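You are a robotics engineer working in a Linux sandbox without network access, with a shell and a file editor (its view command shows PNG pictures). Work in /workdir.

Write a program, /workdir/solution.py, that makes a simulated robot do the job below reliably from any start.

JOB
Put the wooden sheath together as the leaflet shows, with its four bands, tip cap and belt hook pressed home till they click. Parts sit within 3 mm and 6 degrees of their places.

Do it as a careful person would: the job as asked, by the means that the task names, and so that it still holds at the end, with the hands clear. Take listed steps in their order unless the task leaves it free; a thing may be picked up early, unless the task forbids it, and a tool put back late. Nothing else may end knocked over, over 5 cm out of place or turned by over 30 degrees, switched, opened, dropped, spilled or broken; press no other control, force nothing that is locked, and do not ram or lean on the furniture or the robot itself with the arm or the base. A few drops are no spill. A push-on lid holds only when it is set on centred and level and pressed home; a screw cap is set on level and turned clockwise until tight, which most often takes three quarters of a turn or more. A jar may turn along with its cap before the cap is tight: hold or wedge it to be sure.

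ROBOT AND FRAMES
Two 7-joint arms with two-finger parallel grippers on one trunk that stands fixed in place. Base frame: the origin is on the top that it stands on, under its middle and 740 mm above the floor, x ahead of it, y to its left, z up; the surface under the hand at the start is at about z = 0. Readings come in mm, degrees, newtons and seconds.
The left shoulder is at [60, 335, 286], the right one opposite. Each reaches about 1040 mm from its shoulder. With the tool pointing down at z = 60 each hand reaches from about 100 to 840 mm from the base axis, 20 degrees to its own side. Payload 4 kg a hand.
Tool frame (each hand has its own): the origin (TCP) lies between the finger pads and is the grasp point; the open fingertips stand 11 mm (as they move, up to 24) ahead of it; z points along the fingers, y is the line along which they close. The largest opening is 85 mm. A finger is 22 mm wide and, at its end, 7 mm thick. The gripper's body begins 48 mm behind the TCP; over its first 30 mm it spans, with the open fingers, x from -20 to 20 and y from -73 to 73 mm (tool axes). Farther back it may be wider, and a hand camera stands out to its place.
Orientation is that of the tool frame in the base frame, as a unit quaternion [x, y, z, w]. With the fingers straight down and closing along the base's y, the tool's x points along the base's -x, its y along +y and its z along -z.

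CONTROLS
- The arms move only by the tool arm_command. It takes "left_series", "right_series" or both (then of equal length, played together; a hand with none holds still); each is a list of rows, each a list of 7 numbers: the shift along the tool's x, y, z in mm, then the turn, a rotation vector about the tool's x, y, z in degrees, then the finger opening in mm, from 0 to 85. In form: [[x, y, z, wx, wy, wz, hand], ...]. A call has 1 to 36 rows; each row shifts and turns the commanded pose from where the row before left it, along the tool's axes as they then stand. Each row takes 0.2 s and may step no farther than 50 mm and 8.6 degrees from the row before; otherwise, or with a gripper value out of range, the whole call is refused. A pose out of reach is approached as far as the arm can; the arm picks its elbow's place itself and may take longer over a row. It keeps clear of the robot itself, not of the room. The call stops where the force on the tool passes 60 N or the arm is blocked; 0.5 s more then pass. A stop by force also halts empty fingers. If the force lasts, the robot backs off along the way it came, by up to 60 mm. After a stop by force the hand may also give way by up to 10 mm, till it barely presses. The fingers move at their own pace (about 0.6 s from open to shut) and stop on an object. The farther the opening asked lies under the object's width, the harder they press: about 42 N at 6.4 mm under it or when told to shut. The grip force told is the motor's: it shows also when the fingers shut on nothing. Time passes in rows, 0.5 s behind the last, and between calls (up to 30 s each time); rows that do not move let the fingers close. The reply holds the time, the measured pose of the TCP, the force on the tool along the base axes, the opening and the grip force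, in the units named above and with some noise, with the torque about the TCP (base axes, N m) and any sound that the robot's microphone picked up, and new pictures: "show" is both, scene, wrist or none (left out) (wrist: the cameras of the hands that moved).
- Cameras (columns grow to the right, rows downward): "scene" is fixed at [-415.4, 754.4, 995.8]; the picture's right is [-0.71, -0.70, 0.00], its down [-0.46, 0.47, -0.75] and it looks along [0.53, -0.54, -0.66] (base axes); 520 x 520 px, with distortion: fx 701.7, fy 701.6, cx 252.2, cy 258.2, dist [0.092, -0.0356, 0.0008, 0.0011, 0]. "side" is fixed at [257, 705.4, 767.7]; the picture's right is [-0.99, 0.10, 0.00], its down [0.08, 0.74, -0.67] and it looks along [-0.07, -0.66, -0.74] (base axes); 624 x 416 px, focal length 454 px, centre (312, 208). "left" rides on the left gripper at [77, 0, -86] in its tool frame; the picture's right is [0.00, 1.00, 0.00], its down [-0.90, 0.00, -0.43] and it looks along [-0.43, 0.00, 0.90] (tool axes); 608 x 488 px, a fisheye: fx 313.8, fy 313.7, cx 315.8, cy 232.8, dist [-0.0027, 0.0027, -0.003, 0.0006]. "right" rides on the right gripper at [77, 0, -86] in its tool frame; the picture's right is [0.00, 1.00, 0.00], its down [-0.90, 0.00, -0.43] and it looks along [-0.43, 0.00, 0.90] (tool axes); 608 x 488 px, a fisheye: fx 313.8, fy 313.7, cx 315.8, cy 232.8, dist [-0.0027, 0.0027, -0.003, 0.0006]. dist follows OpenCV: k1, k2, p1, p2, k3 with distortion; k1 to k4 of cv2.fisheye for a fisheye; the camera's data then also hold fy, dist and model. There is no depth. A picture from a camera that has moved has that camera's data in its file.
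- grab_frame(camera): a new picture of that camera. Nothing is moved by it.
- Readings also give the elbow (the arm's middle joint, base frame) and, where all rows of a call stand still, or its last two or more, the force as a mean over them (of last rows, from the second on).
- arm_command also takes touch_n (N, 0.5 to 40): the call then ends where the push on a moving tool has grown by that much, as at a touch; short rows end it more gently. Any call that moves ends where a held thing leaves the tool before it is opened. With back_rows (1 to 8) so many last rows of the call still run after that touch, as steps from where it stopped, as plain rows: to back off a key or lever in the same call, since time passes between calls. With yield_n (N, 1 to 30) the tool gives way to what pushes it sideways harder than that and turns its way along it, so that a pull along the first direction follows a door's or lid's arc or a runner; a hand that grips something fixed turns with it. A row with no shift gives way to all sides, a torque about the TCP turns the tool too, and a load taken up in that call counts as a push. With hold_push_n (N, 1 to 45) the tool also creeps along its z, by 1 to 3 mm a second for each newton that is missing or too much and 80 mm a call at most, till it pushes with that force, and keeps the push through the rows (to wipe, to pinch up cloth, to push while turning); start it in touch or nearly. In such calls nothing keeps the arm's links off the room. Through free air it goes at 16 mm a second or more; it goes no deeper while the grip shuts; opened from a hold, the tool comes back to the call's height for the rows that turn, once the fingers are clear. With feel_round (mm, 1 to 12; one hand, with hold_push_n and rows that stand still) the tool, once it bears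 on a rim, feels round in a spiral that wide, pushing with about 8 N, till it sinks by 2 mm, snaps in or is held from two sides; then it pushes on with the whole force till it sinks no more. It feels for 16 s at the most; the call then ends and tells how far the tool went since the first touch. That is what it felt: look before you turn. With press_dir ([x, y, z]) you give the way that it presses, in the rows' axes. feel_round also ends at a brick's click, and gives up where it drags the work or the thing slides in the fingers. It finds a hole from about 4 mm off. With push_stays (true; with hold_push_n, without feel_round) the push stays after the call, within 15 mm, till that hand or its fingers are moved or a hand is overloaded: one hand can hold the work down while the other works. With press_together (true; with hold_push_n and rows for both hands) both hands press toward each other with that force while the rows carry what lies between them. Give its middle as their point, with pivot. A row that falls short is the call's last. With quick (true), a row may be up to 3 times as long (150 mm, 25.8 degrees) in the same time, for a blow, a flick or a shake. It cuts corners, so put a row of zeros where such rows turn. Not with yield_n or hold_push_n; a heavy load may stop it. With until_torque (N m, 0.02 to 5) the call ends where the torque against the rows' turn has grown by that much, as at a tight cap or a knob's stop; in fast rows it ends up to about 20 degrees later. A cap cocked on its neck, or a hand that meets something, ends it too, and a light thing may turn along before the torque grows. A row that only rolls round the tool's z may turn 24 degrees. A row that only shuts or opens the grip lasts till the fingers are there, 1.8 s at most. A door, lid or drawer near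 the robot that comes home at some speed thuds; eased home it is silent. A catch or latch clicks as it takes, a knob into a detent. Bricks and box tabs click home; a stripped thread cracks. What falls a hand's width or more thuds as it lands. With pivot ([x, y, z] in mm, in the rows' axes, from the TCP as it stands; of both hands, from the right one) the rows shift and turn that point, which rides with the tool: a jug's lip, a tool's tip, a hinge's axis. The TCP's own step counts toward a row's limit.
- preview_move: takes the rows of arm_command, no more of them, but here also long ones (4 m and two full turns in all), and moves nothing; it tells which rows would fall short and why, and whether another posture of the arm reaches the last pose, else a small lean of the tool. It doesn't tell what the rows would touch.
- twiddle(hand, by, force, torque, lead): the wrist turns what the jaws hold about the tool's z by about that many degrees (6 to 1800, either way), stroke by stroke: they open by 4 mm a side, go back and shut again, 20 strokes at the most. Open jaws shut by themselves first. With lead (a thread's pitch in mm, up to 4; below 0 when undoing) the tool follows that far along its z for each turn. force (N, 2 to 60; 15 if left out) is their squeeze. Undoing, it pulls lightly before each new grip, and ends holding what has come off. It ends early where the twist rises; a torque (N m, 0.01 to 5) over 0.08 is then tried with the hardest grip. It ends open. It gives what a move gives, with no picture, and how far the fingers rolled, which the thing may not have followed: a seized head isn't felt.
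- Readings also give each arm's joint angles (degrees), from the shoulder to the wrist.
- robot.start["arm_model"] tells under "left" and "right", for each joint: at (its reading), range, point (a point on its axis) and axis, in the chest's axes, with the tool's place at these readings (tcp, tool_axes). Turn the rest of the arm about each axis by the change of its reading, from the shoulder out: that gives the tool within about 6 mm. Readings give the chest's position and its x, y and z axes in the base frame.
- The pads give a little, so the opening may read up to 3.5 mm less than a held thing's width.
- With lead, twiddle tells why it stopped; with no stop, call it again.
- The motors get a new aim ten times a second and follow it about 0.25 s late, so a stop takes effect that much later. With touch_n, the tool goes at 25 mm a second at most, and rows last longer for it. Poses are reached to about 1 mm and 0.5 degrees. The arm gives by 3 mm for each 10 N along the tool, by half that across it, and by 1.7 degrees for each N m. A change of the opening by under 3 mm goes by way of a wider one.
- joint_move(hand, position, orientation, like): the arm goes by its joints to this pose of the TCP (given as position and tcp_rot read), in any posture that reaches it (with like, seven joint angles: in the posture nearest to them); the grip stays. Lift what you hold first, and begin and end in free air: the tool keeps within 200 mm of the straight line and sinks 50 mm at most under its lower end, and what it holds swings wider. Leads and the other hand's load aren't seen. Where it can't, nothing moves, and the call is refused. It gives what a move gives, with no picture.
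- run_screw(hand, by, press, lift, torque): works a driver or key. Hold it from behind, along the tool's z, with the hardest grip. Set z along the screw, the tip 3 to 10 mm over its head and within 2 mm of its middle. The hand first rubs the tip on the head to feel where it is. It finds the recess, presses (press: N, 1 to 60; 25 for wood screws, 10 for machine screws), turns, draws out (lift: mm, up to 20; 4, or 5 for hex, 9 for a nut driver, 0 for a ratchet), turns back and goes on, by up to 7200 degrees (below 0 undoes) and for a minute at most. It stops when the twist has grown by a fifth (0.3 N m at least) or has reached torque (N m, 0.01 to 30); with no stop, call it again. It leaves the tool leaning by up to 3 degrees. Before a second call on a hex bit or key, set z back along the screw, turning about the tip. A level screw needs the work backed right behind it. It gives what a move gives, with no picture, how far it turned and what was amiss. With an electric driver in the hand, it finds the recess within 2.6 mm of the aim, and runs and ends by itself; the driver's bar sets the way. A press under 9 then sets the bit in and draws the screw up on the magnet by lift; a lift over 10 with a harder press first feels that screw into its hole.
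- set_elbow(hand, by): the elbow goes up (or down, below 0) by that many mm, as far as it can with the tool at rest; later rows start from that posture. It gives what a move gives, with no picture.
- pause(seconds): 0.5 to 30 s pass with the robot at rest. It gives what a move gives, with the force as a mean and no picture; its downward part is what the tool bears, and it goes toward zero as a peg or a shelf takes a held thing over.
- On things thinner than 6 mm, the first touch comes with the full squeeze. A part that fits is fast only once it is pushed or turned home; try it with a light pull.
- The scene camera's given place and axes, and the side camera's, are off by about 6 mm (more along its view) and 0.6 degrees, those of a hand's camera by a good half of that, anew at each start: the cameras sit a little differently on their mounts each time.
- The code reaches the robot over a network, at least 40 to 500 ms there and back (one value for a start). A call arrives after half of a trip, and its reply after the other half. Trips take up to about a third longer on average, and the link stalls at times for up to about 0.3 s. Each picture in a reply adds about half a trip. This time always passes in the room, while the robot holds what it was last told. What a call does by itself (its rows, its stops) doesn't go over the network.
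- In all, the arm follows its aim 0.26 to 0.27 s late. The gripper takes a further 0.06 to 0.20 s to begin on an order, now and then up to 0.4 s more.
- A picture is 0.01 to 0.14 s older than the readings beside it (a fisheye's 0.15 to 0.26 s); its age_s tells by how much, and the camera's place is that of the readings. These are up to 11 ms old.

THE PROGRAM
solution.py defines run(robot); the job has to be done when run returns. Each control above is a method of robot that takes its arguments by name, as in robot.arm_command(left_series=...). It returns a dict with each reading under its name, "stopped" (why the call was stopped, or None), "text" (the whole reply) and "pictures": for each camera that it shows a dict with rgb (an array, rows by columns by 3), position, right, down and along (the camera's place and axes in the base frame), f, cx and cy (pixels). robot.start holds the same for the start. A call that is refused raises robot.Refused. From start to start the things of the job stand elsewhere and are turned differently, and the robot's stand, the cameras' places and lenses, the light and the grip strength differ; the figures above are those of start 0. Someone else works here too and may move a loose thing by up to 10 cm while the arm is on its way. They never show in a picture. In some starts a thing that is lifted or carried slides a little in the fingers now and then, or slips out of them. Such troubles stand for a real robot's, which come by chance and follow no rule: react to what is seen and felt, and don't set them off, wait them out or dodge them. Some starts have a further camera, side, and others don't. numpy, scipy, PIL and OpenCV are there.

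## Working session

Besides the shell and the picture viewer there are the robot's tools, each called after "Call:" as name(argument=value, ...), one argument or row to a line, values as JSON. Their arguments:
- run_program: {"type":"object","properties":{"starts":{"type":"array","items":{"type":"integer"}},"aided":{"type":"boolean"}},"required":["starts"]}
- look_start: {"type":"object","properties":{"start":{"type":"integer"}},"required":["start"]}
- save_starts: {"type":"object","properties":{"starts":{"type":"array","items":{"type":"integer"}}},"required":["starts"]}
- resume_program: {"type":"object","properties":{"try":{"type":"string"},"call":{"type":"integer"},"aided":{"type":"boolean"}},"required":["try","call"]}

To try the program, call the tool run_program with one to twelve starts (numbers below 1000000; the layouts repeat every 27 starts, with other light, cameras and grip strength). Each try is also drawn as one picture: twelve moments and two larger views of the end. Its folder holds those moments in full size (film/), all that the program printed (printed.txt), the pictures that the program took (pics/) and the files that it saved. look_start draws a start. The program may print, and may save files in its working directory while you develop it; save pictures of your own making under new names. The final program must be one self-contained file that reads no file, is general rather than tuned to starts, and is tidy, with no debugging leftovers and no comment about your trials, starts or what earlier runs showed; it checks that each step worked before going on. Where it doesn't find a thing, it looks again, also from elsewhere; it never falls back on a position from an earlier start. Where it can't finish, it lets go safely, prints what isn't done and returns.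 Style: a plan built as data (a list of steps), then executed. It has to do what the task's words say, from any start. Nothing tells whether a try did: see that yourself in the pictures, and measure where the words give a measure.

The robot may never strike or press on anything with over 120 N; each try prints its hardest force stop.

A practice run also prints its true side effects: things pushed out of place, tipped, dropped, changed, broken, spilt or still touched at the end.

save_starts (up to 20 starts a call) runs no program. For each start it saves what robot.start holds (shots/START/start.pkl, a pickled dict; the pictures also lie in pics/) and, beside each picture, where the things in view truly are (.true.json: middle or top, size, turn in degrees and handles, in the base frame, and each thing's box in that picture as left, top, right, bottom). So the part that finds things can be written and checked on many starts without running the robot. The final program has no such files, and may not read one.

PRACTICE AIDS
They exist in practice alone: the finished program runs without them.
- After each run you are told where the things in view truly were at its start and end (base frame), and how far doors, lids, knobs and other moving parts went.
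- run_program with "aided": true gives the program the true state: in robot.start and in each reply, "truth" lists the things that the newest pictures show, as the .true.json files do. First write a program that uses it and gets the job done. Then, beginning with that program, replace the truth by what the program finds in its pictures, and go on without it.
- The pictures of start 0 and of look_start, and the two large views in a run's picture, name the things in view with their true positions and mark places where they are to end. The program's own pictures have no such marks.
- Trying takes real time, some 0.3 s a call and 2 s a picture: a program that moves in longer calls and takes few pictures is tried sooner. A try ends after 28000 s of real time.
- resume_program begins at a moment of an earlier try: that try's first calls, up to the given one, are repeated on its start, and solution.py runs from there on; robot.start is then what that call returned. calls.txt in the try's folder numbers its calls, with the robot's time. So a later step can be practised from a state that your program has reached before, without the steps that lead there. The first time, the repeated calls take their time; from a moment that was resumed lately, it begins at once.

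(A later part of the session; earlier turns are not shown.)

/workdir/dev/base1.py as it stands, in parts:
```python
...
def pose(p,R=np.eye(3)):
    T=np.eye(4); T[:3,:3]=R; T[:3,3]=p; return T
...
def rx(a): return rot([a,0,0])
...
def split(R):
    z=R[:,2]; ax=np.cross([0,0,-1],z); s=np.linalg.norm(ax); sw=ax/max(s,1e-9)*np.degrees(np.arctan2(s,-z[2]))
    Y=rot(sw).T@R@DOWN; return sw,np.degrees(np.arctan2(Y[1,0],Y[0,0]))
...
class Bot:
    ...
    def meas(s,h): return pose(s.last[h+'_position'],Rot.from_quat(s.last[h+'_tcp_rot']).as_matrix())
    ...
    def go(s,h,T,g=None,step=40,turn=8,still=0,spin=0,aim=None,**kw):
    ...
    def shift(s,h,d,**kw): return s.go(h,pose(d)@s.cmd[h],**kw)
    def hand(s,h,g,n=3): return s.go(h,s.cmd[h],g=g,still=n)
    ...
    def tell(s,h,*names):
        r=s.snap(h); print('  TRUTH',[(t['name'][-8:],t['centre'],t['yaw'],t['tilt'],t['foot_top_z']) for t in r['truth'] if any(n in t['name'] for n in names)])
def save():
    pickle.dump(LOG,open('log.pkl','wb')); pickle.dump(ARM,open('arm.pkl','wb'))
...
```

```bash
cd /workdir; cut -c1-330 runs/013_start0/printed.txt | head -150
```

```text
r [350.2  84.6  81.2] err [-0.5  1.5 -0.5] [-0.1 -0.   0.5] F [-0.1, 0.5, -0.8] M [-0.01, -0.02, -0.01] w 78.4 q7 -92.3 t 242.6 
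r [350.7  54.7 145.7] err [0.3 1.3 0.6] [ 0.1 -0.2  0.4] F [0.5, 0.6, -0.3] M [0.03, 0.02, 0.03] w 78.4 q7 -97.5 t 243.6 
  TRUTH [('ass band', [351.0, 93.0, 73.0], 70.0, 91, [57.0, 89.0]), ('ass band', [229.0, -82.0, 15.0], -101.0, 90, [0.0, 30.0]), ('ass band', [100.0, -129.0, 14.0], -100.0, 90, [0.0, 28.0]), ('ass band', [269.0, -124.0, 13.0], -116.0, 90, [0.0, 27.0])]
r [350.8 -96.2 166.2] err [0.4 0.4 1.1] [ 0.2 -0.2  0.4] F [0.8, 0.0, -0.9] M [0.02, 0.01, 0.03] w 78.4 q7 -75.5 t 245.2 
[[ -0.           1.           0.         350.        ]
 [  0.90630779   0.          -0.42261826 125.78986456]
 [ -0.42261826   0.          -0.90630779  82.84636944]
 [  0.           0.           0.           1.        ]]
l [385.4 154.2  85. ] err [ 0.4 -2.   1.9] [ 0.3  0.1 -0. ] F [-0.5, 0.3, -2.4] M [0.24, -0.02, -0.01] w 57.6 q7 -62.1 t 247.0 ['heard: pop']
l [385.3 155.7  83.5] err [ 0.3 -0.5  0.4] [ 0.   0.1 -0.1] F [-0.1, -0.1, -3.0] M [0.24, 0.0, -0.01] w 57.6 q7 -61.1 t 247.9 
l [385.5 155.7  83.6] err [ 0.5 -0.5  0.5] [ 0.   0.1 -0.1] F [-0.1, 0.5, -2.9] M [0.24, 0.0, 0.02] w 57.6 q7 -61.1 t 248.7 
  TRUTH [('ath back', [393.0, 34.0, 65.0], 117.0, 90, [58.0, 72.0]), ('th front', [393.0, 34.0, 80.0], -90.0, 0, [69.0, 90.0]), ('ass band', [386.0, 121.0, 74.0], 103.0, 91, [58.0, 90.0]), ('ass band', [229.0, -82.0, 15.0], -101.0, 90, [0.0, 30.0]), ('ass band', [100.0, -129.0, 14.0], -100.0, 90, [0.0, 28.0]), ('ass band', [269.
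r [ 249.9 -102.8  145.9] err [26.   2.6  3.5] [-0.2 -0.4  2.4] F [-0.1, -0.3, -0.5] M [-0.03, -0.01, 0.0] w 71.5 q7 -77.7 t 250.7 ['right hand out of reach, approached as far as the arm can: r']
r [ 249.4 -102.   143.7] err [25.5  3.4 91.3] [-0.1 -0.3  2.5] F [0.5, 0.2, 0.0] M [0.02, 0.01, -0.01] w 71.5 q7 -81.1 t 252.1 ['right hand out of reach, approached as far as the arm can: r']
r [ 249.2 -102.5  141.8] err [ 22.8  -9.5 116.6] [-0.1 -0.3  2.5] F [0.1, -0.1, 0.5] M [-0.01, -0.03, 0.01] w 71.5 q7 -88.9 t 253.3 ['right hand out of reach, approached as far as the arm can: r']
r [ 249.  -102.4  139.7] err [ 22.6  -9.4 114.5] [-0.1 -0.3  2.5] F [-0.5, -0.4, -0.2] M [0.0, 0.02, -0.02] w 71.5 q7 -101.2 t 254.7 ['right hand out of reach, approached as far as the arm can: r']
r [ 249.  -102.5  139.7] err [ 0.  -0.1  0. ] [0. 0. 0.] F [0.5, -0.2, -0.4] M [0.01, 0.02, 0.01] w 0.1 q7 -101.2 t 256.9 
r [ 248.2 -101.4  198.9] err [-0.8  1.  -0.8] [-0.3 -0.  -0.1] F [-1.0, -0.2, -0.4] M [0.01, -0.05, -0.01] w 0.1 q7 -92.1 t 258.0 
r [ 384.3 -201.5  211.5] err [-0.7 -0.2 -0.2] [-0.   0.4 -0.1] F [-0.5, -0.3, -0.1] M [0.02, 0.0, 0.01] w 0.1 q7 -84.7 t 259.8 
r [ 384.4 -170.6  193.8] err [-0.6  0.7 -1.4] [-0.2  0.4 -0. ] F [0.3, -0.7, 0.3] M [-0.05, 0.0, 0.03] w 0.1 q7 -89.6 t 260.6 
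r [ 385.6 -171.8  195.6] err [ 0.6 -0.5  0.4] [ 0.2 -0.  -0. ] F [-0.1, -0.4, 0.2] M [0.0, -0.02, 0.05] w 0.1 q7 -88.7 t 261.5 
  TRUTH [('ass band', [385.0, 121.0, 74.0], 103.0, 91, [58.0, 90.0]), ('ass band', [229.0, -82.0, 15.0], -101.0, 90, [0.0, 30.0]), ('ass band', [100.0, -129.0, 14.0], -100.0, 90, [0.0, 28.0]), ('ass band', [269.0, -124.0, 13.0], -116.0, 90, [0.0, 27.0]), (' tip cap', [188.0, -330.0, 12.0], 101.0, 90, [0.0, 25.0])]
r [ 385.4 -135.4  195.1] err [ 0.4  0.9 -0.4] [ 0.1  0.1 -0.2] F [-0.4, -0.1, 0.9] M [-0.01, -0.02, -0.01] w 0.1 q7 -94.5 t 263.9 
r [385.5  27.1 197. ] err [ 0.5  0.9 -1. ] [ 0.1  0.  -0. ] F [-0.2, -0.1, 0.9] M [-0.01, 0.01, 0.02] w 0.1 q7 -122.2 t 271.0 
r [385.6  28.4 197.8] err [ 0.6  0.7 -0.2] [ 0.2 -0.  -0. ] F [1.6, -0.3, -0.1] M [-0.05, -0.01, 0.02] w 0.1 q7 -122.4 t 272.2 
   rel [0.21, 0.36, -0.16] [154.4   0.4  12.7]
r [385.5  29.7 197.7] err [ 0.5  0.5 -0.3] [ 0.1  0.1 -0.2] F [0.3, -0.6, -0.3] M [-0.02, 0.0, 0.01] w 0.1 q7 -122.5 t 273.5 
   rel [0.12, 0.07, -0.05] [153.3   0.1  12.6]
r [385.3  31.3 197.7] err [ 0.3  0.6 -0.3] [ 0.1  0.1 -0.2] F [0.6, -0.7, 0.5] M [-0.02, -0.01, -0.02] w 0.1 q7 -122.7 t 274.7 
   rel [0.04, -0.18, -0.21] [151.7  -0.1  12.6]
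r [385.6  32.6 197.6] err [ 0.6  0.4 -0.4] [ 0.1  0.1 -0.2] F [-0.1, 1.0, 0.2] M [0.02, -0.01, 0.02] w 0.1 q7 -122.9 t 275.9 
   rel [0.0, -0.03, -0.15] [150.3   0.2  12.5]
r [385.5  33.9 197.5] err [ 0.5  0.2 -0.5] [ 0.1  0.1 -0.2] F [-0.1, 1.0, 0.7] M [-0.02, -0.02, -0.03] w 0.1 q7 -123.1 t 277.2 
   rel [0.17, 0.03, -0.12] [149.1   0.1  12.4]
r [385.7  36.  197.6] err [ 0.7  0.8 -0.4] [ 0.1  0.  -0. ] F [-0.1, -0.6, 0.3] M [-0.01, -0.05, 0.02] w 0.1 q7 -123.4 t 278.4 
   rel [0.39, -0.02, 0.27] [146.9   0.3  12.5]
r [385.6  37.3 197.3] err [ 0.6  0.6 -0.7] [ 0.1  0.  -0. ] F [0.6, -0.3, -0.8] M [-0.03, -0.02, -0.01] w 0.1 q7 -123.5 t 279.7 
   rel [-0.11, 0.1, -0.01] [145.7   0.2  12.2]
r [386.   39.  197.4] err [ 1.   0.8 -0.6] [ 0.1  0.1 -0.2] F [0.4, 0.4, -0.3] M [0.0, -0.01, -0.02] w 0.1 q7 -123.8 t 280.9 
   rel [-0.04, 0.06, 0.0] [143.9   0.6  12.3]
r [386.   40.3 198.5] err [1.  0.6 0.5] [ 0.2 -0.  -0. ] F [-0.5, 0.1, -0.3] M [-0.02, -0.04, 0.03] w 0.1 q7 -123.9 t 282.1 
   rel [-0.18, -0.07, 0.1] [142.6   0.8  13.4]
r [386.   41.8 198.3] err [1.  0.6 0.3] [ 0.1  0.1 -0.2] F [0.1, 0.1, -0.6] M [0.0, 0.0, 0.02] w 0.1 q7 -124.1 t 283.4 
   rel [0.04, 0.11, 0.16] [141.2   0.6  13.2]
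r [385.9  43.3 198.3] err [0.9 0.6 0.3] [ 0.1  0.1 -0.2] F [-0.1, 0.7, -0.6] M [0.0, -0.02, 0.01] w 0.1 q7 -124.3 t 284.6 
   rel [0.52, 0.11, -0.12] [139.6   0.5  13.2]
r [386.1  45.2 198.2] err [1.1 1.  0.2] [ 0.1  0.1 -0.2] F [0.9, -0.3, 0.1] M [0.0, 0.03, 0.02] w 0.1 q7 -124.6 t 285.9 
   rel [0.0, 0.11, -0.1] [137.7   0.7  13.1]
r [386.1  46.6 198.2] err [1.1 0.9 0.2] [ 0.1  0.1 -0.2] F [0.1, 0.4, 0.3] M [0.0, 0.02, -0.01] w 0.1 q7 -124.7 t 287.1 
   rel [-0.41, 0.23, -0.21] [136.3   0.7  13.1]
r [386.2  48.1 198. ] err [1.2 0.9 0. ] [ 0.1  0.1 -0.2] F [0.2, 0.6, 0.9] M [0.03, 0.02, -0.01] w 0.1 q7 -124.9 t 288.3 
   rel [-0.22, 0.18, -0.23] [134.8   0.8  12.9]
r [385.8  41.9 198.1] err [0.8 0.7 0.1] [ 0.2 -0.  -0. ] F [-0.1, -0.2, 0.1] M [0.02, 0.01, 0.0] w 0.1 q7 -124.0 t 289.7 
  pull [-0.3, -0.47, -0.09]
r [386.   47.4 198.1] err [1.  1.2 0.1] [ 0.1  0.1 -0.2] F [-0.2, 0.3, 0.8] M [-0.01, -0.01, 0.02] w 0.1 q7 -124.7 t 290.6 
r [386.   47.7 197.9] err [ 1.   1.5 -0.1] [ 0.1  0.1 -0.2] F [0.6, 0.5, -0.3] M [0.02, 0.03, 0.0] w 71.2 q7 -124.7 t 292.6 
r [387.   17.1 261.6] err [1.1 0.4 0.1] [ 0.2 -0.2 -0.2] F [0.1, -0.2, 0.3] M [-0.01, 0.01, 0.03] w 71.2 q7 -120.7 t 293.6 
  TRUTH [('th front', [393.0, 34.0, 79.0], -90.0, 1, [69.0, 90.0]), ('ass band', [385.0, 120.0, 74.0], 102.0, 91, [57.0, 90.0]), ('ass band', [229.0, -82.0, 15.0], -101.0, 90, [0.0, 30.0]), ('ass band', [100.0, -129.0, 14.0], -100.0, 90, [0.0, 28.0]), ('ass band', [269.0, -124.0, 13.0], -116.0, 90, [0.0, 27.0]), (' tip cap', [18
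r [189.8 -96.9 184. ] err [95.8 56.6 40.8] [-0.4  0.3  5.7] F [0.7, -0.2, 0.9] M [0.0, 0.01, 0.02] w 66.2 q7 -74.7 t 297.8 ['right hand out of reach, approached as far as the arm can: r']
r [189.8 -96.9 184. ] err [ 95.8  56.6 130.8] [-0.4  0.3  5.7] F [-0.6, -0.7, -0.5] M [-0.02, -0.02, -0.03] w 66.2 q7 -74.7 t 298.6 ['right hand out of reach, approached as far as the arm can: r']
r [189.7 -96.9 182.4] err [ 92.5  44.4 156.4] [-0.7  0.7  5.6] F [0.6, 0.3, 1.2] M [-0.02, -0.01, 0.02] w 66.2 q7 -75.5 t 299.4 ['right hand out of reach, approached as far as the arm can: r']
r [189.7 -96.9 182.4] err [ 92.5  44.4 156.4] [-0.7  0.7  5.6] F [-0.3, 1.1, -0.1] M [-0.03, 0.02, -0.04] w 66.2 q7 -75.6 t 300.3 ['right hand out of reach, approached as far as the arm can: r']
r [188.4 -96.9 181.3] err [-1.3  0.  -1.1] [-0.3 -0.2 -0.1] F [-0.7, -0.2, -0.7] M [-0.03, 0.0, 0.0] w 0.0 q7 -75.7 t 302.5 
r [188.5 -97.3 242.2] err [-1.2 -0.4 -0.2] [-0.3 -0.4 -0.1] F [-0.6, -0.7, 0.2] M [-0.01, 0.02, 0.06] w 0.0 q7 -85.3 t 303.5 
r [ 382.6 -130.4  255.7] err [-2.4  0.2  1.4] [-0.2 -0.1 -0.3] F [-1.1, 0.5, -0.5] M [0.01, -0.01, 0.0] w 0.0 q7 -104.2 t 306.1 
r [ 383.6 -100.5  239.5] err [-1.4  0.1  1.7] [-0.2 -0.1 -0.3] F [0.5, -0.8, 0.0] M [0.01, -0.01, 0.0] w 0.0 q7 -109.3 t 307.7 
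r [ 385.1 -100.5  238.6] err [0.1 0.1 0.8] [-0.2 -0.1  0.3] F [0.2, 0.1, 0.1] M [0.01, 0.01, 0.02] w 0.0 q7 -109.1 t 308.6 
  TRUTH [('ass band', [386.0, 121.0, 74.0], 84.0, 91, [58.0, 90.0]), ('ass band', [229.0, -82.0, 15.0], -101.0, 90, [0.0, 30.0]), ('ass band', [100.0, -129.0, 14.0], -100.0, 90, [0.0, 28.0]), ('ass band', [269.0, -124.0, 13.0], -116.0, 90, [0.0, 27.0]), (' tip cap', [188.0, -330.0, 12.0], 101.0, 90, [0.0, 25.0])]
r [383.6 -65.3 239.4] err [-1.4  0.3  1.3] [-0.2 -0.1 -0.3] F [0.3, -0.4, 0.5] M [-0.01, 0.05, 0.0] w 0.0 q7 -114.9 t 311.0 
r [384.2  30.9 239.9] err [-0.8 -1.   0.2] [-0.2 -0.1 -0.3] F [0.3, 0.3, 0.5] M [0.02, -0.01, 0.0] w 0.0 q7 -129.5 t 315.5 
r [383.9  32.9 239.9] err [-1.1 -0.5  0.2] [-0.2 -0.1 -0.3] F [-0.1, -1.1, -0.2] M [0.03, 0.0, -0.01] w 0.0 q7 -129.7 t 316.8 
   rel [-0.28, -0.4, 0.0] [221.7  -2.6  12.4]
r [384.1  34.3 240. ] err [-0.9 -0.6  0.3] [-0.2 -0.1 -0.3] F [-0.1, 0.0, -0.4] M [0.01, 0.0, 0.03] w 0.0 q7 -130.9 t 318.0 
   rel [0.04, 0.32, 0.19] [220.3  -2.4  12.5]
r [384.   35.7 239.7] err [-1.  -0.7 -0. ] [-0.2 -0.1 -0.3] F [-0.5, 0.0, -1.2] M [0.0, -0.01, 0.0] w 0.0 q7 -131.0 t 319.2 
   rel [-0.15, -0.26, -0.05] [218.9  -2.5  12.2]
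r [383.8  37.1 239.8] err [-1.2 -0.8  0.1] [-0.2 -0.1 -0.3] F [-0.3, 1.1, 0.2] M [0.0, 0.01, 0.03] w 0.0 q7 -131.2 t 320.5 
   rel [-0.09, 0.24, 0.17] [217.5  -2.7  12.3]
r [383.8  38.5 239.6] err [-1.2 -0.9 -0.1] [-0.2 -0.1 -0.3] F [1.2, -0.4, -0.2] M [-0.01, -0.03, 0.0] w 0.0 q7 -131.4 t 321.7 
   rel [0.2, 0.33, 0.32] [216.1  -2.7  12.1]
r [383.9  40.1 239.7] err [-1.1 -0.8 -0. ] [-0.2 -0.1 -0.3] F [-0.1, 0.2, 0.3] M [0.01, -0.04, 0.01] w 0.0 q7 -131.6 t 322.9 
   rel [0.21, 0.08, -0.26] [214.5  -2.6  12.2]
r [383.6  41.7 239.6] err [-1.4 -0.7 -0.1] [-0.2 -0.1 -0.3] F [-0.4, 0.4, -0.6] M [0.01, 0.03, -0.01] w 0.0 q7 -131.8 t 324.2 
   rel [0.07, -0.03, -0.08] [212.9  -2.9  12.1]
r [383.6  43.3 239.8] err [-1.4 -0.6  0.1] [-0.2 -0.1 -0.3] F [0.4, 0.1, -0.2] M [0.02, -0.02, 0.01] w 0.0 q7 -132.0 t 325.4 
   rel [-0.27, -0.22, 0.04] [211.3  -2.9  12.3]
r [383.7  44.7 239.6] err [-1.3 -0.7 -0.1] [-0.2 -0.1 -0.3] F [0.5, 0.2, -0.7] M [0.01, -0.02, 0.02] w 0.0 q7 -132.1 t 326.7 
   rel [0.35, 0.06, 0.05] [209.9  -2.7  12.1]
r [383.6  46.8 239.4] err [-1.4 -0.1 -0.3] [-0.2 -0.1 -0.3] F [0.3, 0.2, -1.1] M [0.0, -0.03, -0.01] w 0.0 q7 -132.4 t 327.9 
   rel [-0.25, 0.03, -0.02] [207.8  -2.8  11.9]
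r [383.6  48.2 240.4] err [-1.4 -0.2  0.7] [-0.2 -0.1 -0.3] F [0.2, -0.2, -0.3] M [0.0, -0.01, 0.02] w 0.0 q7 -132.5 t 329.2 
   rel [-0.13, 0.29, 0.01] [206.4  -2.8  12.9]
r [382.8  50.1 239.5] err [-2.2  0.2 -0.2] [-0.2 -0.1 -0.3] F [0.7, 0.8, -0.1] M [0.0, 0.04, -0.01] w 0.0 q7 -132.8 t 330.4 
   rel [-0.01, 0.03, -0.18] [204.5  -3.6  12. ]
r [383.1  51.6 239.4] err [-1.9  0.2 -0.3] [-0.2 -0.1 -0.3] F [0.0, -0.1, 0.4] M [-0.02, 0.0, 0.01] w 0.0 q7 -133.0 t 331.6 
   rel [0.2, -0.11, -0.32] [203.   -3.3  11.9]
r [383.2  53.2 239.2] err [-1.8  0.3 -0.5] [-0.2 -0.1 -0.3] F [-0.1, -0.2, -0.5] M [0.0, 0.04, 0.04] w 0.0 q7 -133.1 t 332.9 
   rel [-0.05, -0.08, -0.21] [201.4  -3.2  11.7]
r [382.8  47.1 239.4] err [-2.2  0.2 -0.3] [-0.2 -0.1 -0.3] F [0.2, 0.2, -0.1] M [-0.01, 0.05, 0.01] w 0.0 q7 -132.3 t 334.3 
  pull [-0.18, -0.04, 0.1]
r [383.3  51.3 239.3] err [-1.7 -0.6 -0.4] [-0.2 -0.1 -0.3] F [-0.2, 0.2, -0.5] M [-0.03, -0.02, 0.02] w 0.0 q7 -132.8 t 335.1 
r [383.   51.4 240.2] err [-2.  -0.5  0.5] [-0.2 -0.1 -0.3] F [-0.7, -0.2, -0.6] M [0.01, 0.01, 0.03] w 66.4 q7 -132.8 t 337.2 
r [385.2  24.1 303.9] err [-2.8  0.4  0.2] [-0.2 -0.1 -0.3] F [-0.6, -0.6, 0.4] M [0.03, -0.01, 0.02] w 66.4 q7 -129.2 t 339.0 
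  TRUTH [('th front', [394.0, 34.0, 79.0], -89.0, 1, [68.0, 90.0]), ('ass band', [386.0, 120.0, 74.0], 84.0, 91, [58.0, 90.0]), ('ass band', [229.0, -82.0, 15.0], -101.0, 90, [0.0, 30.0]), ('ass band', [100.0, -129.0, 14.0], -100.0, 90, [0.0, 28.0]), ('ass band', [269.0, -124.0, 13.0], -116.0, 90, [0.0, 27.0]), (' tip cap', [188
r [ 274.5 -147.1  144.5] err [-2.2  0.2  0.6] [-0.3 -0.2 -0.4] F [-0.6, 0.6, -0.1] M [-0.03, -0.04, 0.01] w 61.1 q7 -92.6 t 342.0 
r [ 274.6 -148.    53.6] err [-2.1 -0.7 -0.3] [-0.4 -0.2 -0.3] F [-0.1, -0.5, 0.9] M [0.02, 0.03, -0.02] w 61.1 q7 -92.7 t 346.2 
r [ 271.3 -136.5   26.8] err [-1.4 -1.2  0.1] [-0.2 -0.1 -0.4] F [0.3, 0.8, 0.0] M [0.02, -0.01, 0.01] w 61.1 q7 -92.9 t 347.1 
r [ 272.5 -135.4   27. ] err [-0.2 -0.1  0.3] [-0.   0.   0.2] F [0.5, -0.2, -1.2] M [0.0, 0.01, 0.0] w 61.1 q7 -92.6 t 347.9 
r [ 272.4 -135.2   26.8] err [-1.2 -0.8  0.1] [-0.1  0.2 -0. ] F [-0.1, 0.5, 0.1] M [-0.02, 0.0, 0.0] w 42.8 q7 -92.6 t 349.9 
r [ 272.3 -134.9   87.4] err [-1.3 -0.5  0.7] [-0.2  0.1 -0. ] F [-0.4, -0.1, -0.4] M [0.04, 0.01, 0.0] w 42.8 q7 -96.4 t 351.0 
r [ 383.3 -197.6  101.5] err [-1.7 -0.6  0.7] [-0.2 -0.2 -0.1] F [0.6, 0.2, 0.1] M [-0.02, 0.02, 0.0] w 42.8 q7 -97.0 t 353.2 
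r [ 383.4 -167.6   85.7] err [-1.6 -0.6  1.4] [-0.3 -0.3 -0.2] F [0.2, -0.5, -0.7] M [0.01, 0.01, -0.01] w 42.8 q7 -100.1 t 354.8 
r [ 385.  -167.6   84.5] err [-0.  -0.6  0.2] [ 0.   0.1 -0.1] F [-0.5, -0.8, -0.4] M [-0.02, 0.02, -0.01] w 42.8 q7 -99.8 t 355.7 
  TRUTH [('ass band', [386.0, 121.0, 74.0], 84.0, 91, [57.0, 90.0]), ('ass band', [229.0, -82.0, 15.0], -101.0, 90, [0.0, 30.0]), ('ass band', [100.0, -129.0, 14.0], -100.0, 90, [0.0, 28.0]), ('ass band', [385.0, -156.0, 71.0], 143.0, 90, [57.0, 84.0]), (' tip cap', [188.0, -330.0, 12.0], 101.0, 90, [0.0, 25.0])]
r [ 384.5 -151.7   85.2] err [ -0.5 -19.7   0.6] [-0.3 -0.3 -0.2] F [-0.8, -0.1, -0.1] M [-0.01, 0.03, -0.02] w 42.8 q7 -101.4 t 357.8 ['stopped in row 4 (right hand): the force on the tool changed']
r [ 384.2 -148.    84.9] err [ -0.8 -53.5  -0.4] [-0.2 -0.2 -0.1] F [0.6, -0.7, -0.2] M [-0.02, -0.02, -0.01] w 42.8 q7 -101.5 t 359.1 ['stopped in row 2 (right hand): the force on the tool changed']
r [ 384.4 -147.2   84.8] err [ 0.2 -0.7 -0.1] [-0.1 -0.1 -0. ] F [-1.7, -3.0, 0.2] M [-0.1, -0.01, -0.01] w 42.8 q7 -101.7 t 360.4 
   rel [0.12, -2.43, -0.57] [342.7  -2.8  10.8]
r [ 384.6 -146.3   84.7] err [ 0.4 -1.3 -0.2] [-0.3 -0.1 -0.1] F [-0.2, -4.4, -1.0] M [-0.12, 0.0, 0.03] w 42.8 q7 -101.9 t 361.6 
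   rel [0.08, -4.39, -0.41] [342.7  -3.6  11. ]
r [ 384.9 -145.9   85.4] err [ 0.7 -2.4  0.5] [-0.3 -0.1 -0.1] F [0.4, -5.5, -0.4] M [-0.16, -0.01, 0.09] w 42.8 q7 -102.0 t 362.8 
   rel [0.41, -5.36, -0.89] [342.8  -3.3  11. ]
r [ 384.6 -144.8   84.7] err [ 0.4 -2.8 -0.2] [-0.6 -0.1 -0.1] F [0.2, -7.3, -1.0] M [-0.21, -0.06, 0.09] w 42.8 q7 -102.2 t 364.1 
   rel [0.47, -6.96, -0.85] [342.6  -2.9  11.5]
r [ 384.9 -144.1   84.5] err [ 0.7 -3.6 -0.4] [-0.6 -0.1 -0.1] F [1.1, -8.8, -1.6] M [-0.25, -0.01, 0.09] w 42.8 q7 -102.3 t 365.3 
   rel [0.43, -8.21, -0.74] [342.7  -3.2  11.9]
r [ 384.8 -143.4   84.9] err [ 0.6 -4.4  0. ] [-0.7  0.  -0.1] F [0.0, -10.6, -1.7] M [-0.26, -0.02, 0.1] w 42.8 q7 -102.5 t 366.5 
   rel [0.11, -10.02, -1.21] [342.7  -3.2  11.4]
r [ 384.5 -142.1   85.4] err [ 0.3 -4.6  0.5] [-0.8 -0.   0. ] F [0.1, -12.2, -0.8] M [-0.34, 0.0, 0.11] w 42.8 q7 -102.7 t 367.7 
   rel [0.65, -12.23, -1.19] [342.2  -3.8  11.7]
r [ 384.4 -141.5   84.6] err [ 0.2 -5.5 -0.3] [-0.8  0.  -0.2] F [0.9, -13.0, -1.3] M [-0.34, 0.0, 0.1] w 42.8 q7 -102.9 t 369.0 
   rel [0.55, -12.75, -1.09] [342.2  -4.4  12. ]
r [ 384.8 -140.7   85.3] err [ 0.6 -6.2  0.4] [-0.8  0.  -0.2] F [0.8, -13.5, -0.8] M [-0.41, 0.02, 0.11] w 42.8 q7 -103.1 t 370.2 
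   rel [0.52, -13.96, -0.91] [342.4  -4.2  13.2]
r [ 384.9 -139.7   85.4] err [ 0.7 -6.7  0.5] [-1.   0.  -0.2] F [0.6, -15.1, -1.2] M [-0.41, -0.03, 0.12] w 42.8 q7 -103.2 t 371.5 
   rel [0.45, -15.18, -0.76] [341.9  -4.1  13.6]
r [ 384.5 -142.3   85.1] err [ 0.3 -3.3  0.2] [-0.6  0.1 -0.1] F [0.3, -9.0, 0.5] M [-0.27, -0.03, 0.09] w 42.8 q7 -102.4 t 372.9 
  pull [-0.04, -10.13, -0.33]
r [ 384.8 -140.3   84.4] err [ 0.6 -6.3 -0.5] [-0.9  0.1 -0.1] F [0.0, -13.1, -0.8] M [-0.34, -0.02, 0.12] w 42.8 q7 -102.9 t 373.7 
r [ 384.  -134.    85.5] err [-0.2  0.   0.6] [0.1 0.1 0.1] F [0.9, -0.1, 0.2] M [-0.01, -0.02, 0.01] w 61.6 q7 -102.5 t 375.6 
r [ 384.8 -162.9  149. ] err [0.5 0.6 0.6] [ 0.1 -0.1 -0. ] F [-0.2, 0.9, 0.2] M [-0.01, 0.03, 0.01] w 61.6 q7 -98.0 t 376.6 
  TRUTH [('th front', [394.0, 41.0, 79.0], -89.0, 1, [67.0, 90.0]), ('ass band', [386.0, 127.0, 73.0], 84.0, 91, [57.0, 90.0]), ('ass band', [229.0, -82.0, 15.0], -101.0, 90, [0.0, 30.0]), ('ass band', [100.0, -129.0, 14.0], -100.0, 90, [0.0, 28.0]), ('ass band', [375.0, -144.0, 8.0], 83.0, 180, [0.0, 15.0]), (' tip cap', [188.0
r [ 195.7 -346.4  144.8] err [-1.2  0.5  0.1] [ 0.5 -0.1 -0. ] F [0.3, 0.6, 0.7] M [-0.03, 0.01, 0.05] w 54.7 q7 -49.7 t 378.8 
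r [ 196.1 -346.8   55.7] err [-0.8  0.1  1. ] [ 0.2  0.2 -0. ] F [0.0, -0.9, -0.6] M [0.04, 0.04, -0.01] w 54.7 q7 -61.8 t 383.1 
r [ 194.4 -342.2   45. ] err [ 2.8 -6.8 17.4] [0.2 0.2 0.1] F [0.2, -0.7, 0.0] M [0.04, 0.04, 0.01] w 54.7 q7 -108.3 t 385.6 ['right hand out of reach, approached as far as the arm can: r']
r [ 195.2 -341.3   39.7] err [ 3.6 -5.9 12.1] [0.3 0.3 0.3] F [-0.1, 0.2, 0.1] M [0.0, -0.01, -0.03] w 54.7 q7 -120.9 t 386.8 ['right hand out of reach, approached as far as the arm can: r']
r [ 195.2 -341.4   39.9] err [ 0.  -0.1  0.2] [-0.   0.2 -0.1] F [-0.5, 0.0, 1.8] M [0.04, 0.07, -0.06] w 35.5 q7 -120.9 t 388.9 
r [ 195.7 -341.2   98.9] err [ 0.5  0.1 -0.8] [-0.1  0.1 -0.1] F [0.1, -0.1, -1.6] M [-0.02, -0.01, -0.04] w 35.5 q7 -116.5 t 390.0 
r [ 385.6 -214.3  113.8] err [ 0.6 -0.7 -0.6] [-0.   0.1 -0.1] F [0.3, 0.4, -1.4] M [-0.03, -0.04, 0.01] w 35.5 q7 -150.6 t 392.6 
r [ 386.1 -184.3   97.3] err [ 1.1 -0.7 -0.6] [-0.   0.1 -0.1] F [-0.3, -0.4, -0.6] M [-0.03, 0.0, 0.01] w 35.5 q7 -156.6 t 394.2 
```

View /workdir/runs/013_start0/film.png

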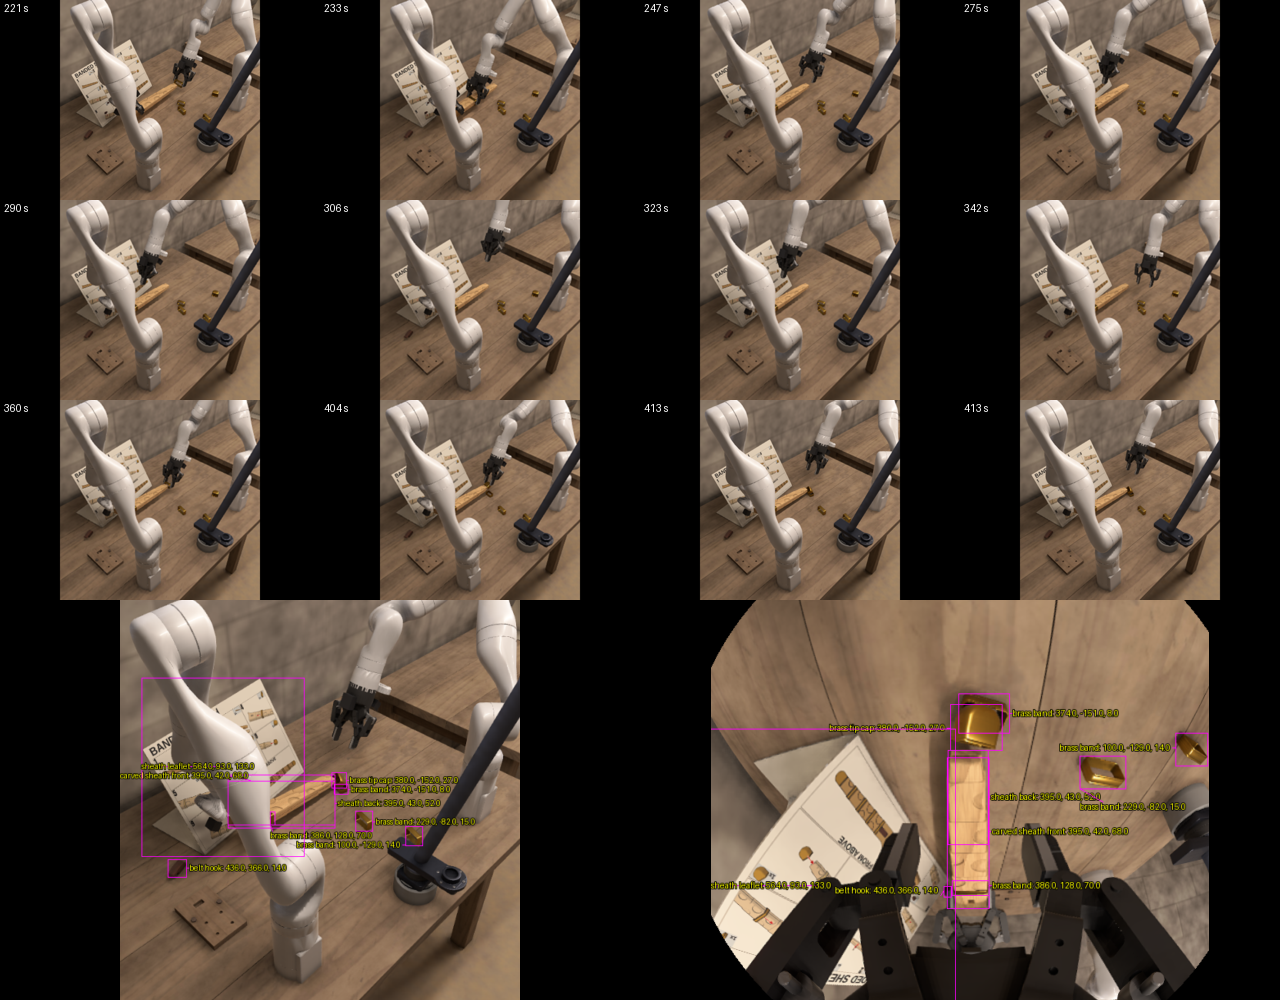

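```bash
cd /workdir; cat > dev/e10.py <<'E'
def run(robot):
    b=Bot(robot); h='right'
    try:
        b.tell('left','band','front')
        b.shift(h,[0,-3,0],still=3); print('  pull',b.last['right_mean force'],b.last['left_position'])
        b.shift(h,[0,-3,0],still=3); print('  pull',b.last['right_mean force'],b.last['left_position'])
        b.shift(h,[0,-3,0],still=3); print('  pull',b.last['right_mean force'],b.last['left_position'])
        b.tell('left','band','front')
        b.shift(h,[0,6,0],still=3); print('  pull',b.last['right_mean force'],b.last['left_position'])
        b.hand(h,78); b.tell('left','band','front'); b.go(h,b.cmd[h]@pose([0,0,-70])); b.tell('left','band','front'); b.shift(h,[0,-150,60])
        b.cmd['left']=b.meas('left')
        for i in range(4): r=robot.pause(seconds=5); print([l for l in r['text'].split('\n') if 'heard' in l])
        b.shift('left',[35,30,0],step=5); b.tell('left','band','front')
        b.shift('left',[-35,-30,0],step=20); b.tell('left','band','front')
        b.shift('left',[35,30,0],step=50); b.tell('left','band','front')
        # pitch the tip down on the table to feel the torque at which it turns in the fingers
        b.shift('left',[0,0,-25],step=5)
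        for i in range(14):
            C=b.cmd['left']; b.go('left',pose(C[:3,3],rx(1.)@C[:3,:3]),still=2)
        b.tell('left','band','front')
    finally: save()
E
cat dev/base1.py dev/e10.py > solution.py
```

```text
(no output)
```

Call:
resume_program(
  try="012_start0",
  call=183,
  aided=true,
)

```text
start 0: the program ran to its end; ended at 301 s after 37 calls; force stops 0; side effects: sh back is still touched; sh face is still touched; picture: runs/014_start0/film.png
truly, at the start (base frame, mm): sheath back middle [226.0, 129.0, 6.0], turned -103.0 degrees; carved sheath front middle [353.0, 75.0, 9.0], turned -89.0 degrees; sheath peg middle [38.0, 203.0, 8.0], turned -44.0 degrees; sheath peg middle [145.0, 79.0, 8.0], turned -145.0 degrees; sheath peg middle [244.0, 305.0, 3.0], turned -151.0 degrees; sheath peg middle [215.0, 176.0, 19.0], turned 76.0 degrees; brass band middle [380.0, -199.0, 16.0], turned 70.0 degrees; brass band middle [229.0, -82.0, 15.0], turned -101.0 degrees; brass band middle [100.0, -129.0, 14.0], turned -100.0 degrees; brass band middle [269.0, -124.0, 13.0], turned -116.0 degrees; brass tip cap middle [188.0, -330.0, 12.0], turned 101.0 degrees; belt hook middle [436.0, 366.0, 14.0], turned 112.0 degrees; sheath leaflet middle [564.0, 93.0, 133.0], turned -81.0 degrees
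truly, at the end (base frame, mm): sheath back middle [395.0, 42.0, 26.0], turned 89.0 degrees; carved sheath front middle [395.0, 40.0, 41.0], turned -89.0 degrees; brass band middle [387.0, 125.0, 45.0], turned 89.0 degrees; brass band middle [229.0, -82.0, 15.0], turned -101.0 degrees; brass band middle [100.0, -129.0, 14.0], turned -100.0 degrees; brass band middle [269.0, -124.0, 13.0], turned -116.0 degrees; brass tip cap middle [188.0, -330.0, 12.0], turned 101.0 degrees; belt hook middle [436.0, 366.0, 14.0], turned 112.0 degrees; sheath leaflet middle [564.0, 93.0, 133.0], turned -81.0 degrees
 [395.0, 35.0, 79.0], -89.0, 1, [67.0, 90.0]), ('ass band', [386.0, 120.0, 73.0], 86.0, 91, [57.0, 89.0]), ('ass band', [229.0, -82.0, 15.0], -101.0, 90, [0.0, 30.0]), ('ass band', [100.0, -129.0, 14.0], -100.0, 90, [0.0, 28.0]), ('ass band', [269.0, -124.0, 13.0], -116.0, 90, [0.0, 27.0])]
l [386.3 157.4  58. ] err [ 0.6 -0.9  0. ] [0. 0. 0.] F [0.5, 0.3, -3.1] M [0.23, 0.05, -0.01] w 57.6 q7 -56.6 t 282.2 
l [385.9 157.3  57.9] err [ 0.2 -1.  -0.1] [ 0.1  0.1 -0. ] F [0.1, 0.5, -2.8] M [0.24, 0.02, 0.0] w 57.6 q7 -58.3 t 283.4 
l [386.3 157.8  58.2] err [ 0.6 -0.5  0.2] [-0.3  0.1  0.1] F [-0.6, 0.2, -1.0] M [0.26, -0.02, -0.05] w 57.6 q7 -59.6 t 284.7 
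l [385.4 157.9  57.4] err [-0.3 -0.4 -0.6] [-0.3  0.   0.1] F [-0.4, 0.4, -1.8] M [0.04, 0.0, -0.05] w 57.6 q7 -60.8 t 286.7 
l [386.2 158.   58.2] err [ 0.5 -0.3  0.2] [-0.5 -0.  -0.1] F [-0.9, 1.0, -1.0] M [-0.2, 0.01, -0.08] w 57.6 q7 -62.2 t 287.9 
l [386.3 157.5  58.2] err [ 0.6 -0.8  0.2] [-0.6 -0.1 -0.1] F [1.0, 0.1, -0.9] M [-0.28, 0.04, 0.01] w 57.4 q7 -64.0 t 289.2 
l [386.1 157.9  58.5] err [ 0.4 -0.4  0.5] [-0.6 -0.   0.1] F [0.8, 1.3, -0.7] M [-0.29, 0.04, 0.05] w 57.4 q7 -65.7 t 290.4 
l [385.9 157.5  58.8] err [ 0.2 -0.8  0.8] [-0.7  0.   0.1] F [0.8, -0.9, -2.2] M [-0.32, 0.01, 0.08] w 57.4 q7 -67.5 t 291.6 
l [385.7 157.9  59.1] err [ 0.  -0.4  1.1] [-0.7  0.1  0.3] F [0.2, -0.7, -1.3] M [-0.32, -0.01, 0.02] w 57.4 q7 -69.1 t 292.9 
l [386.3 157.8  58.4] err [ 0.6 -0.5  0.4] [-0.8  0.   0.1] F [-0.5, 0.0, -0.2] M [-0.33, 0.03, -0.01] w 57.4 q7 -71.0 t 294.1 
l [386.2 157.7  58.7] err [ 0.5 -0.6  0.7] [-0.8  0.1  0.2] F [0.1, -1.1, -1.7] M [-0.32, 0.01, -0.05] w 57.4 q7 -72.8 t 295.4 
l [385.8 158.1  58.9] err [ 0.1 -0.2  0.9] [-0.8  0.1  0.2] F [-0.5, 0.8, -0.4] M [-0.27, 0.02, 0.03] w 57.4 q7 -74.6 t 296.6 
l [386.1 157.4  59.2] err [ 0.4 -0.9  1.2] [-0.9 -0.   0.3] F [-0.3, 0.0, -1.3] M [-0.32, -0.01, -0.02] w 57.4 q7 -76.4 t 297.8 
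l [386.1 158.5  59.1] err [0.4 0.2 1.1] [-0.9 -0.   0.3] F [0.5, 1.1, -1.4] M [-0.24, -0.03, 0.07] w 57.4 q7 -78.0 t 299.1 
l [386.  157.8  59.1] err [ 0.3 -0.5  1.1] [-0.8 -0.2  0.4] F [-0.5, 0.1, -0.5] M [-0.27, 0.04, 0.04] w 57.4 q7 -80.3 t 300.3 
  TRUTH [('th front', [395.0, 40.0, 41.0], -89.0, 7, [11.0, 71.0]), ('ass band', [387.0, 125.0, 45.0], 89.0, 98, [28.0, 62.0]), ('ass band', [229.0, -82.0, 15.0], -101.0, 90, [0.0, 30.0]), ('ass band', [100.0, -129.0, 14.0], -100.0, 90, [0.0, 28.0]), ('ass band', [269.0, -124.0, 13.0], -116.0, 90, [0.0, 27.0])]
```

```bash
cd /workdir; cut -c1-220 runs/014_start0/printed.txt | head -150
```

```text
  TRUTH [('th front', [360.0, 8.0, 79.0], -89.0, 0, [69.0, 89.0]), ('ass band', [351.0, 94.0, 73.0], 54.0, 90, [57.0, 89.0]), ('ass band', [229.0, -82.0, 15.0], -101.0, 90, [0.0, 30.0]), ('ass band', [100.0, -129.0, 14.0
r [350.9  81.7  81.7] err [0.2 1.6 0. ] [-0.1 -0.1 -0.1] F [0.5, 2.4, 1.5] M [0.04, -0.01, -0.03] w 58.0 q7 -92.2 t 242.3 
  pull [0.54, 1.06, 2.16] [350.4, 127.7, 82.5]
r [351.   80.5  82. ] err [0.3 3.4 0.3] [ 0.  -0.2  0. ] F [1.8, 4.7, 1.4] M [0.19, 0.12, -0.22] w 58.0 q7 -91.8 t 244.0 
  pull [0.85, 4.96, 0.92] [350.5, 126.4, 83.1]
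r [350.8  74.8  81.6] err [ 0.1  0.7 -0.1] [-0.2 -0.4  0.1] F [0.7, -0.9, -0.4] M [0.02, 0.02, -0.01] w 58.0 q7 -91.4 t 245.4 ['heard: pop']
  pull [1.1, 0.47, -0.11] [350.6, 128.6, 83.2]
  TRUTH [('th front', [360.0, 7.0, 79.0], -89.0, 1, [68.0, 90.0]), ('ass band', [351.0, 86.0, 73.0], 12.0, 90, [57.0, 89.0]), ('ass band', [229.0, -82.0, 15.0], -101.0, 90, [0.0, 30.0]), ('ass band', [100.0, -129.0, 14.0
r [350.4  80.4  81.9] err [-0.3  0.3  0.2] [-0.2 -0.3  0.1] F [2.0, -0.3, -0.1] M [0.01, 0.02, -0.04] w 58.0 q7 -92.2 t 247.1 
  pull [1.41, -0.54, 0.23] [350.3, 128.4, 83.2]
r [350.4  80.4  81.9] err [-0.3  0.3  0.2] [-0.2 -0.3  0.1] F [-1.1, -0.1, -0.6] M [-0.01, 0.0, 0.0] w 78.3 q7 -92.2 t 248.9 
  TRUTH [('th front', [360.0, 7.0, 79.0], -89.0, 1, [68.0, 90.0]), ('ass band', [351.0, 92.0, 73.0], 86.0, 91, [57.0, 89.0]), ('ass band', [229.0, -82.0, 15.0], -101.0, 90, [0.0, 30.0]), ('ass band', [100.0, -129.0, 14.0
r [349.3  50.3 145.5] err [-1.1 -0.1  0.4] [-0.2 -0.4  0.1] F [-0.9, -0.1, -1.2] M [0.03, -0.01, 0.03] w 78.3 q7 -97.5 t 250.2 
  TRUTH [('th front', [360.0, 7.0, 79.0], -89.0, 1, [67.0, 90.0]), ('ass band', [351.0, 92.0, 73.0], 87.0, 91, [57.0, 89.0]), ('ass band', [229.0, -82.0, 15.0], -101.0, 90, [0.0, 30.0]), ('ass band', [100.0, -129.0, 14.0
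r [350.  -98.  204.4] err [-0.4  1.6 -0.7] [-0.2 -0.4  0.1] F [-0.9, 0.1, 0.0] M [-0.01, -0.02, 0.01] w 78.3 q7 -83.1 t 252.1 
[]
[]
[]
[]
l [385.6 157.7  82.6] err [-0.1 -0.6 -0.4] [-0.2 -0.  -0. ] F [0.6, -0.5, -3.2] M [0.25, 0.03, -0.01] w 57.6 q7 -61.0 t 277.2 
  TRUTH [('th front', [395.0, 36.0, 78.0], -89.0, 1, [67.0, 89.0]), ('ass band', [386.0, 121.0, 73.0], 88.0, 91, [56.0, 89.0]), ('ass band', [229.0, -82.0, 15.0], -101.0, 90, [0.0, 30.0]), ('ass band', [100.0, -129.0, 14
l [350.5 127.8  82.6] err [-0.2 -0.5 -0.4] [-0.1  0.1 -0.1] F [0.3, 0.2, -2.4] M [0.2, 0.0, -0.02] w 57.6 q7 -61.3 t 278.6 
  TRUTH [('th front', [360.0, 6.0, 78.0], -89.0, 1, [67.0, 90.0]), ('ass band', [351.0, 91.0, 73.0], 85.0, 91, [56.0, 89.0]), ('ass band', [229.0, -82.0, 15.0], -101.0, 90, [0.0, 30.0]), ('ass band', [100.0, -129.0, 14.0
l [385.6 156.5  83.2] err [-0.1 -1.8  0.2] [0. 0. 0.] F [-0.4, 0.2, -2.7] M [0.21, 0.05, 0.0] w 57.6 q7 -60.9 t 280.4 
  TRUTH [('th front', [395.0, 35.0, 79.0], -89.0, 1, [67.0, 90.0]), ('ass band', [386.0, 120.0, 73.0], 86.0, 91, [57.0, 89.0]), ('ass band', [229.0, -82.0, 15.0], -101.0, 90, [0.0, 30.0]), ('ass band', [100.0, -129.0, 14
l [386.3 157.4  58. ] err [ 0.6 -0.9  0. ] [0. 0. 0.] F [0.5, 0.3, -3.1] M [0.23, 0.05, -0.01] w 57.6 q7 -56.6 t 282.2 
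l [385.9 157.3  57.9] err [ 0.2 -1.  -0.1] [ 0.1  0.1 -0. ] F [0.1, 0.5, -2.8] M [0.24, 0.02, 0.0] w 57.6 q7 -58.3 t 283.4 
l [386.3 157.8  58.2] err [ 0.6 -0.5  0.2] [-0.3  0.1  0.1] F [-0.6, 0.2, -1.0] M [0.26, -0.02, -0.05] w 57.6 q7 -59.6 t 284.7 
l [385.4 157.9  57.4] err [-0.3 -0.4 -0.6] [-0.3  0.   0.1] F [-0.4, 0.4, -1.8] M [0.04, 0.0, -0.05] w 57.6 q7 -60.8 t 286.7 
l [386.2 158.   58.2] err [ 0.5 -0.3  0.2] [-0.5 -0.  -0.1] F [-0.9, 1.0, -1.0] M [-0.2, 0.01, -0.08] w 57.6 q7 -62.2 t 287.9 
l [386.3 157.5  58.2] err [ 0.6 -0.8  0.2] [-0.6 -0.1 -0.1] F [1.0, 0.1, -0.9] M [-0.28, 0.04, 0.01] w 57.4 q7 -64.0 t 289.2 
l [386.1 157.9  58.5] err [ 0.4 -0.4  0.5] [-0.6 -0.   0.1] F [0.8, 1.3, -0.7] M [-0.29, 0.04, 0.05] w 57.4 q7 -65.7 t 290.4 
l [385.9 157.5  58.8] err [ 0.2 -0.8  0.8] [-0.7  0.   0.1] F [0.8, -0.9, -2.2] M [-0.32, 0.01, 0.08] w 57.4 q7 -67.5 t 291.6 
l [385.7 157.9  59.1] err [ 0.  -0.4  1.1] [-0.7  0.1  0.3] F [0.2, -0.7, -1.3] M [-0.32, -0.01, 0.02] w 57.4 q7 -69.1 t 292.9 
l [386.3 157.8  58.4] err [ 0.6 -0.5  0.4] [-0.8  0.   0.1] F [-0.5, 0.0, -0.2] M [-0.33, 0.03, -0.01] w 57.4 q7 -71.0 t 294.1 
l [386.2 157.7  58.7] err [ 0.5 -0.6  0.7] [-0.8  0.1  0.2] F [0.1, -1.1, -1.7] M [-0.32, 0.01, -0.05] w 57.4 q7 -72.8 t 295.4 
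l [385.8 158.1  58.9] err [ 0.1 -0.2  0.9] [-0.8  0.1  0.2] F [-0.5, 0.8, -0.4] M [-0.27, 0.02, 0.03] w 57.4 q7 -74.6 t 296.6 
l [386.1 157.4  59.2] err [ 0.4 -0.9  1.2] [-0.9 -0.   0.3] F [-0.3, 0.0, -1.3] M [-0.32, -0.01, -0.02] w 57.4 q7 -76.4 t 297.8 
l [386.1 158.5  59.1] err [0.4 0.2 1.1] [-0.9 -0.   0.3] F [0.5, 1.1, -1.4] M [-0.24, -0.03, 0.07] w 57.4 q7 -78.0 t 299.1 
l [386.  157.8  59.1] err [ 0.3 -0.5  1.1] [-0.8 -0.2  0.4] F [-0.5, 0.1, -0.5] M [-0.27, 0.04, 0.04] w 57.4 q7 -80.3 t 300.3 
  TRUTH [('th front', [395.0, 40.0, 41.0], -89.0, 7, [11.0, 71.0]), ('ass band', [387.0, 125.0, 45.0], 89.0, 98, [28.0, 62.0]), ('ass band', [229.0, -82.0, 15.0], -101.0, 90, [0.0, 30.0]), ('ass band', [100.0, -129.0, 14
```

```bash
cd /workdir; cat > dev/e10.py <<'E'
def run(robot):
    b=Bot(robot); h='right'
    try:
        b.hand(h,78); b.tell('left','band','front'); b.go(h,b.cmd[h]@pose([0,0,-70])); b.tell('left','band','front'); b.shift(h,[0,-150,60])
        b.cmd['left']=b.meas('left')
        for i in range(4): r=robot.pause(seconds=5); print([l for l in r['text'].split('\n') if 'heard' in l])
        b.tell('left','band','front')
        for st in (3,10,20,30,50):
            b.shift('left',[35,30,0],step=st); b.shift('left',[-35,-30,0],step=st); b.tell('left','band','front')
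        b.shift('left',[0,0,-70],step=3,touch_n=3); b.hand('left',78); b.tell('left','band','front','back')
        b.shift('left',[0,0,60]); b.shift('left',[0,-62,0]); b.shift('left',[0,0,-60]); b.hand('left',0); b.shift('left',[0,0,40],still=2); b.tell('left','band','front','back')
    finally: save()
E
sed -i "s/for t in r\['truth'\] if any(n in t\['name'\] for n in names)\])/for t in r['truth'] if any(n in t['name'] for n in names) and not ('band' in t['name'] and t['foot_top_z'][0]==0 and t['tilt']==90)])/" dev/base1.py
cat dev/base1.py dev/e10.py > solution.py
```

```text
(no output)
```

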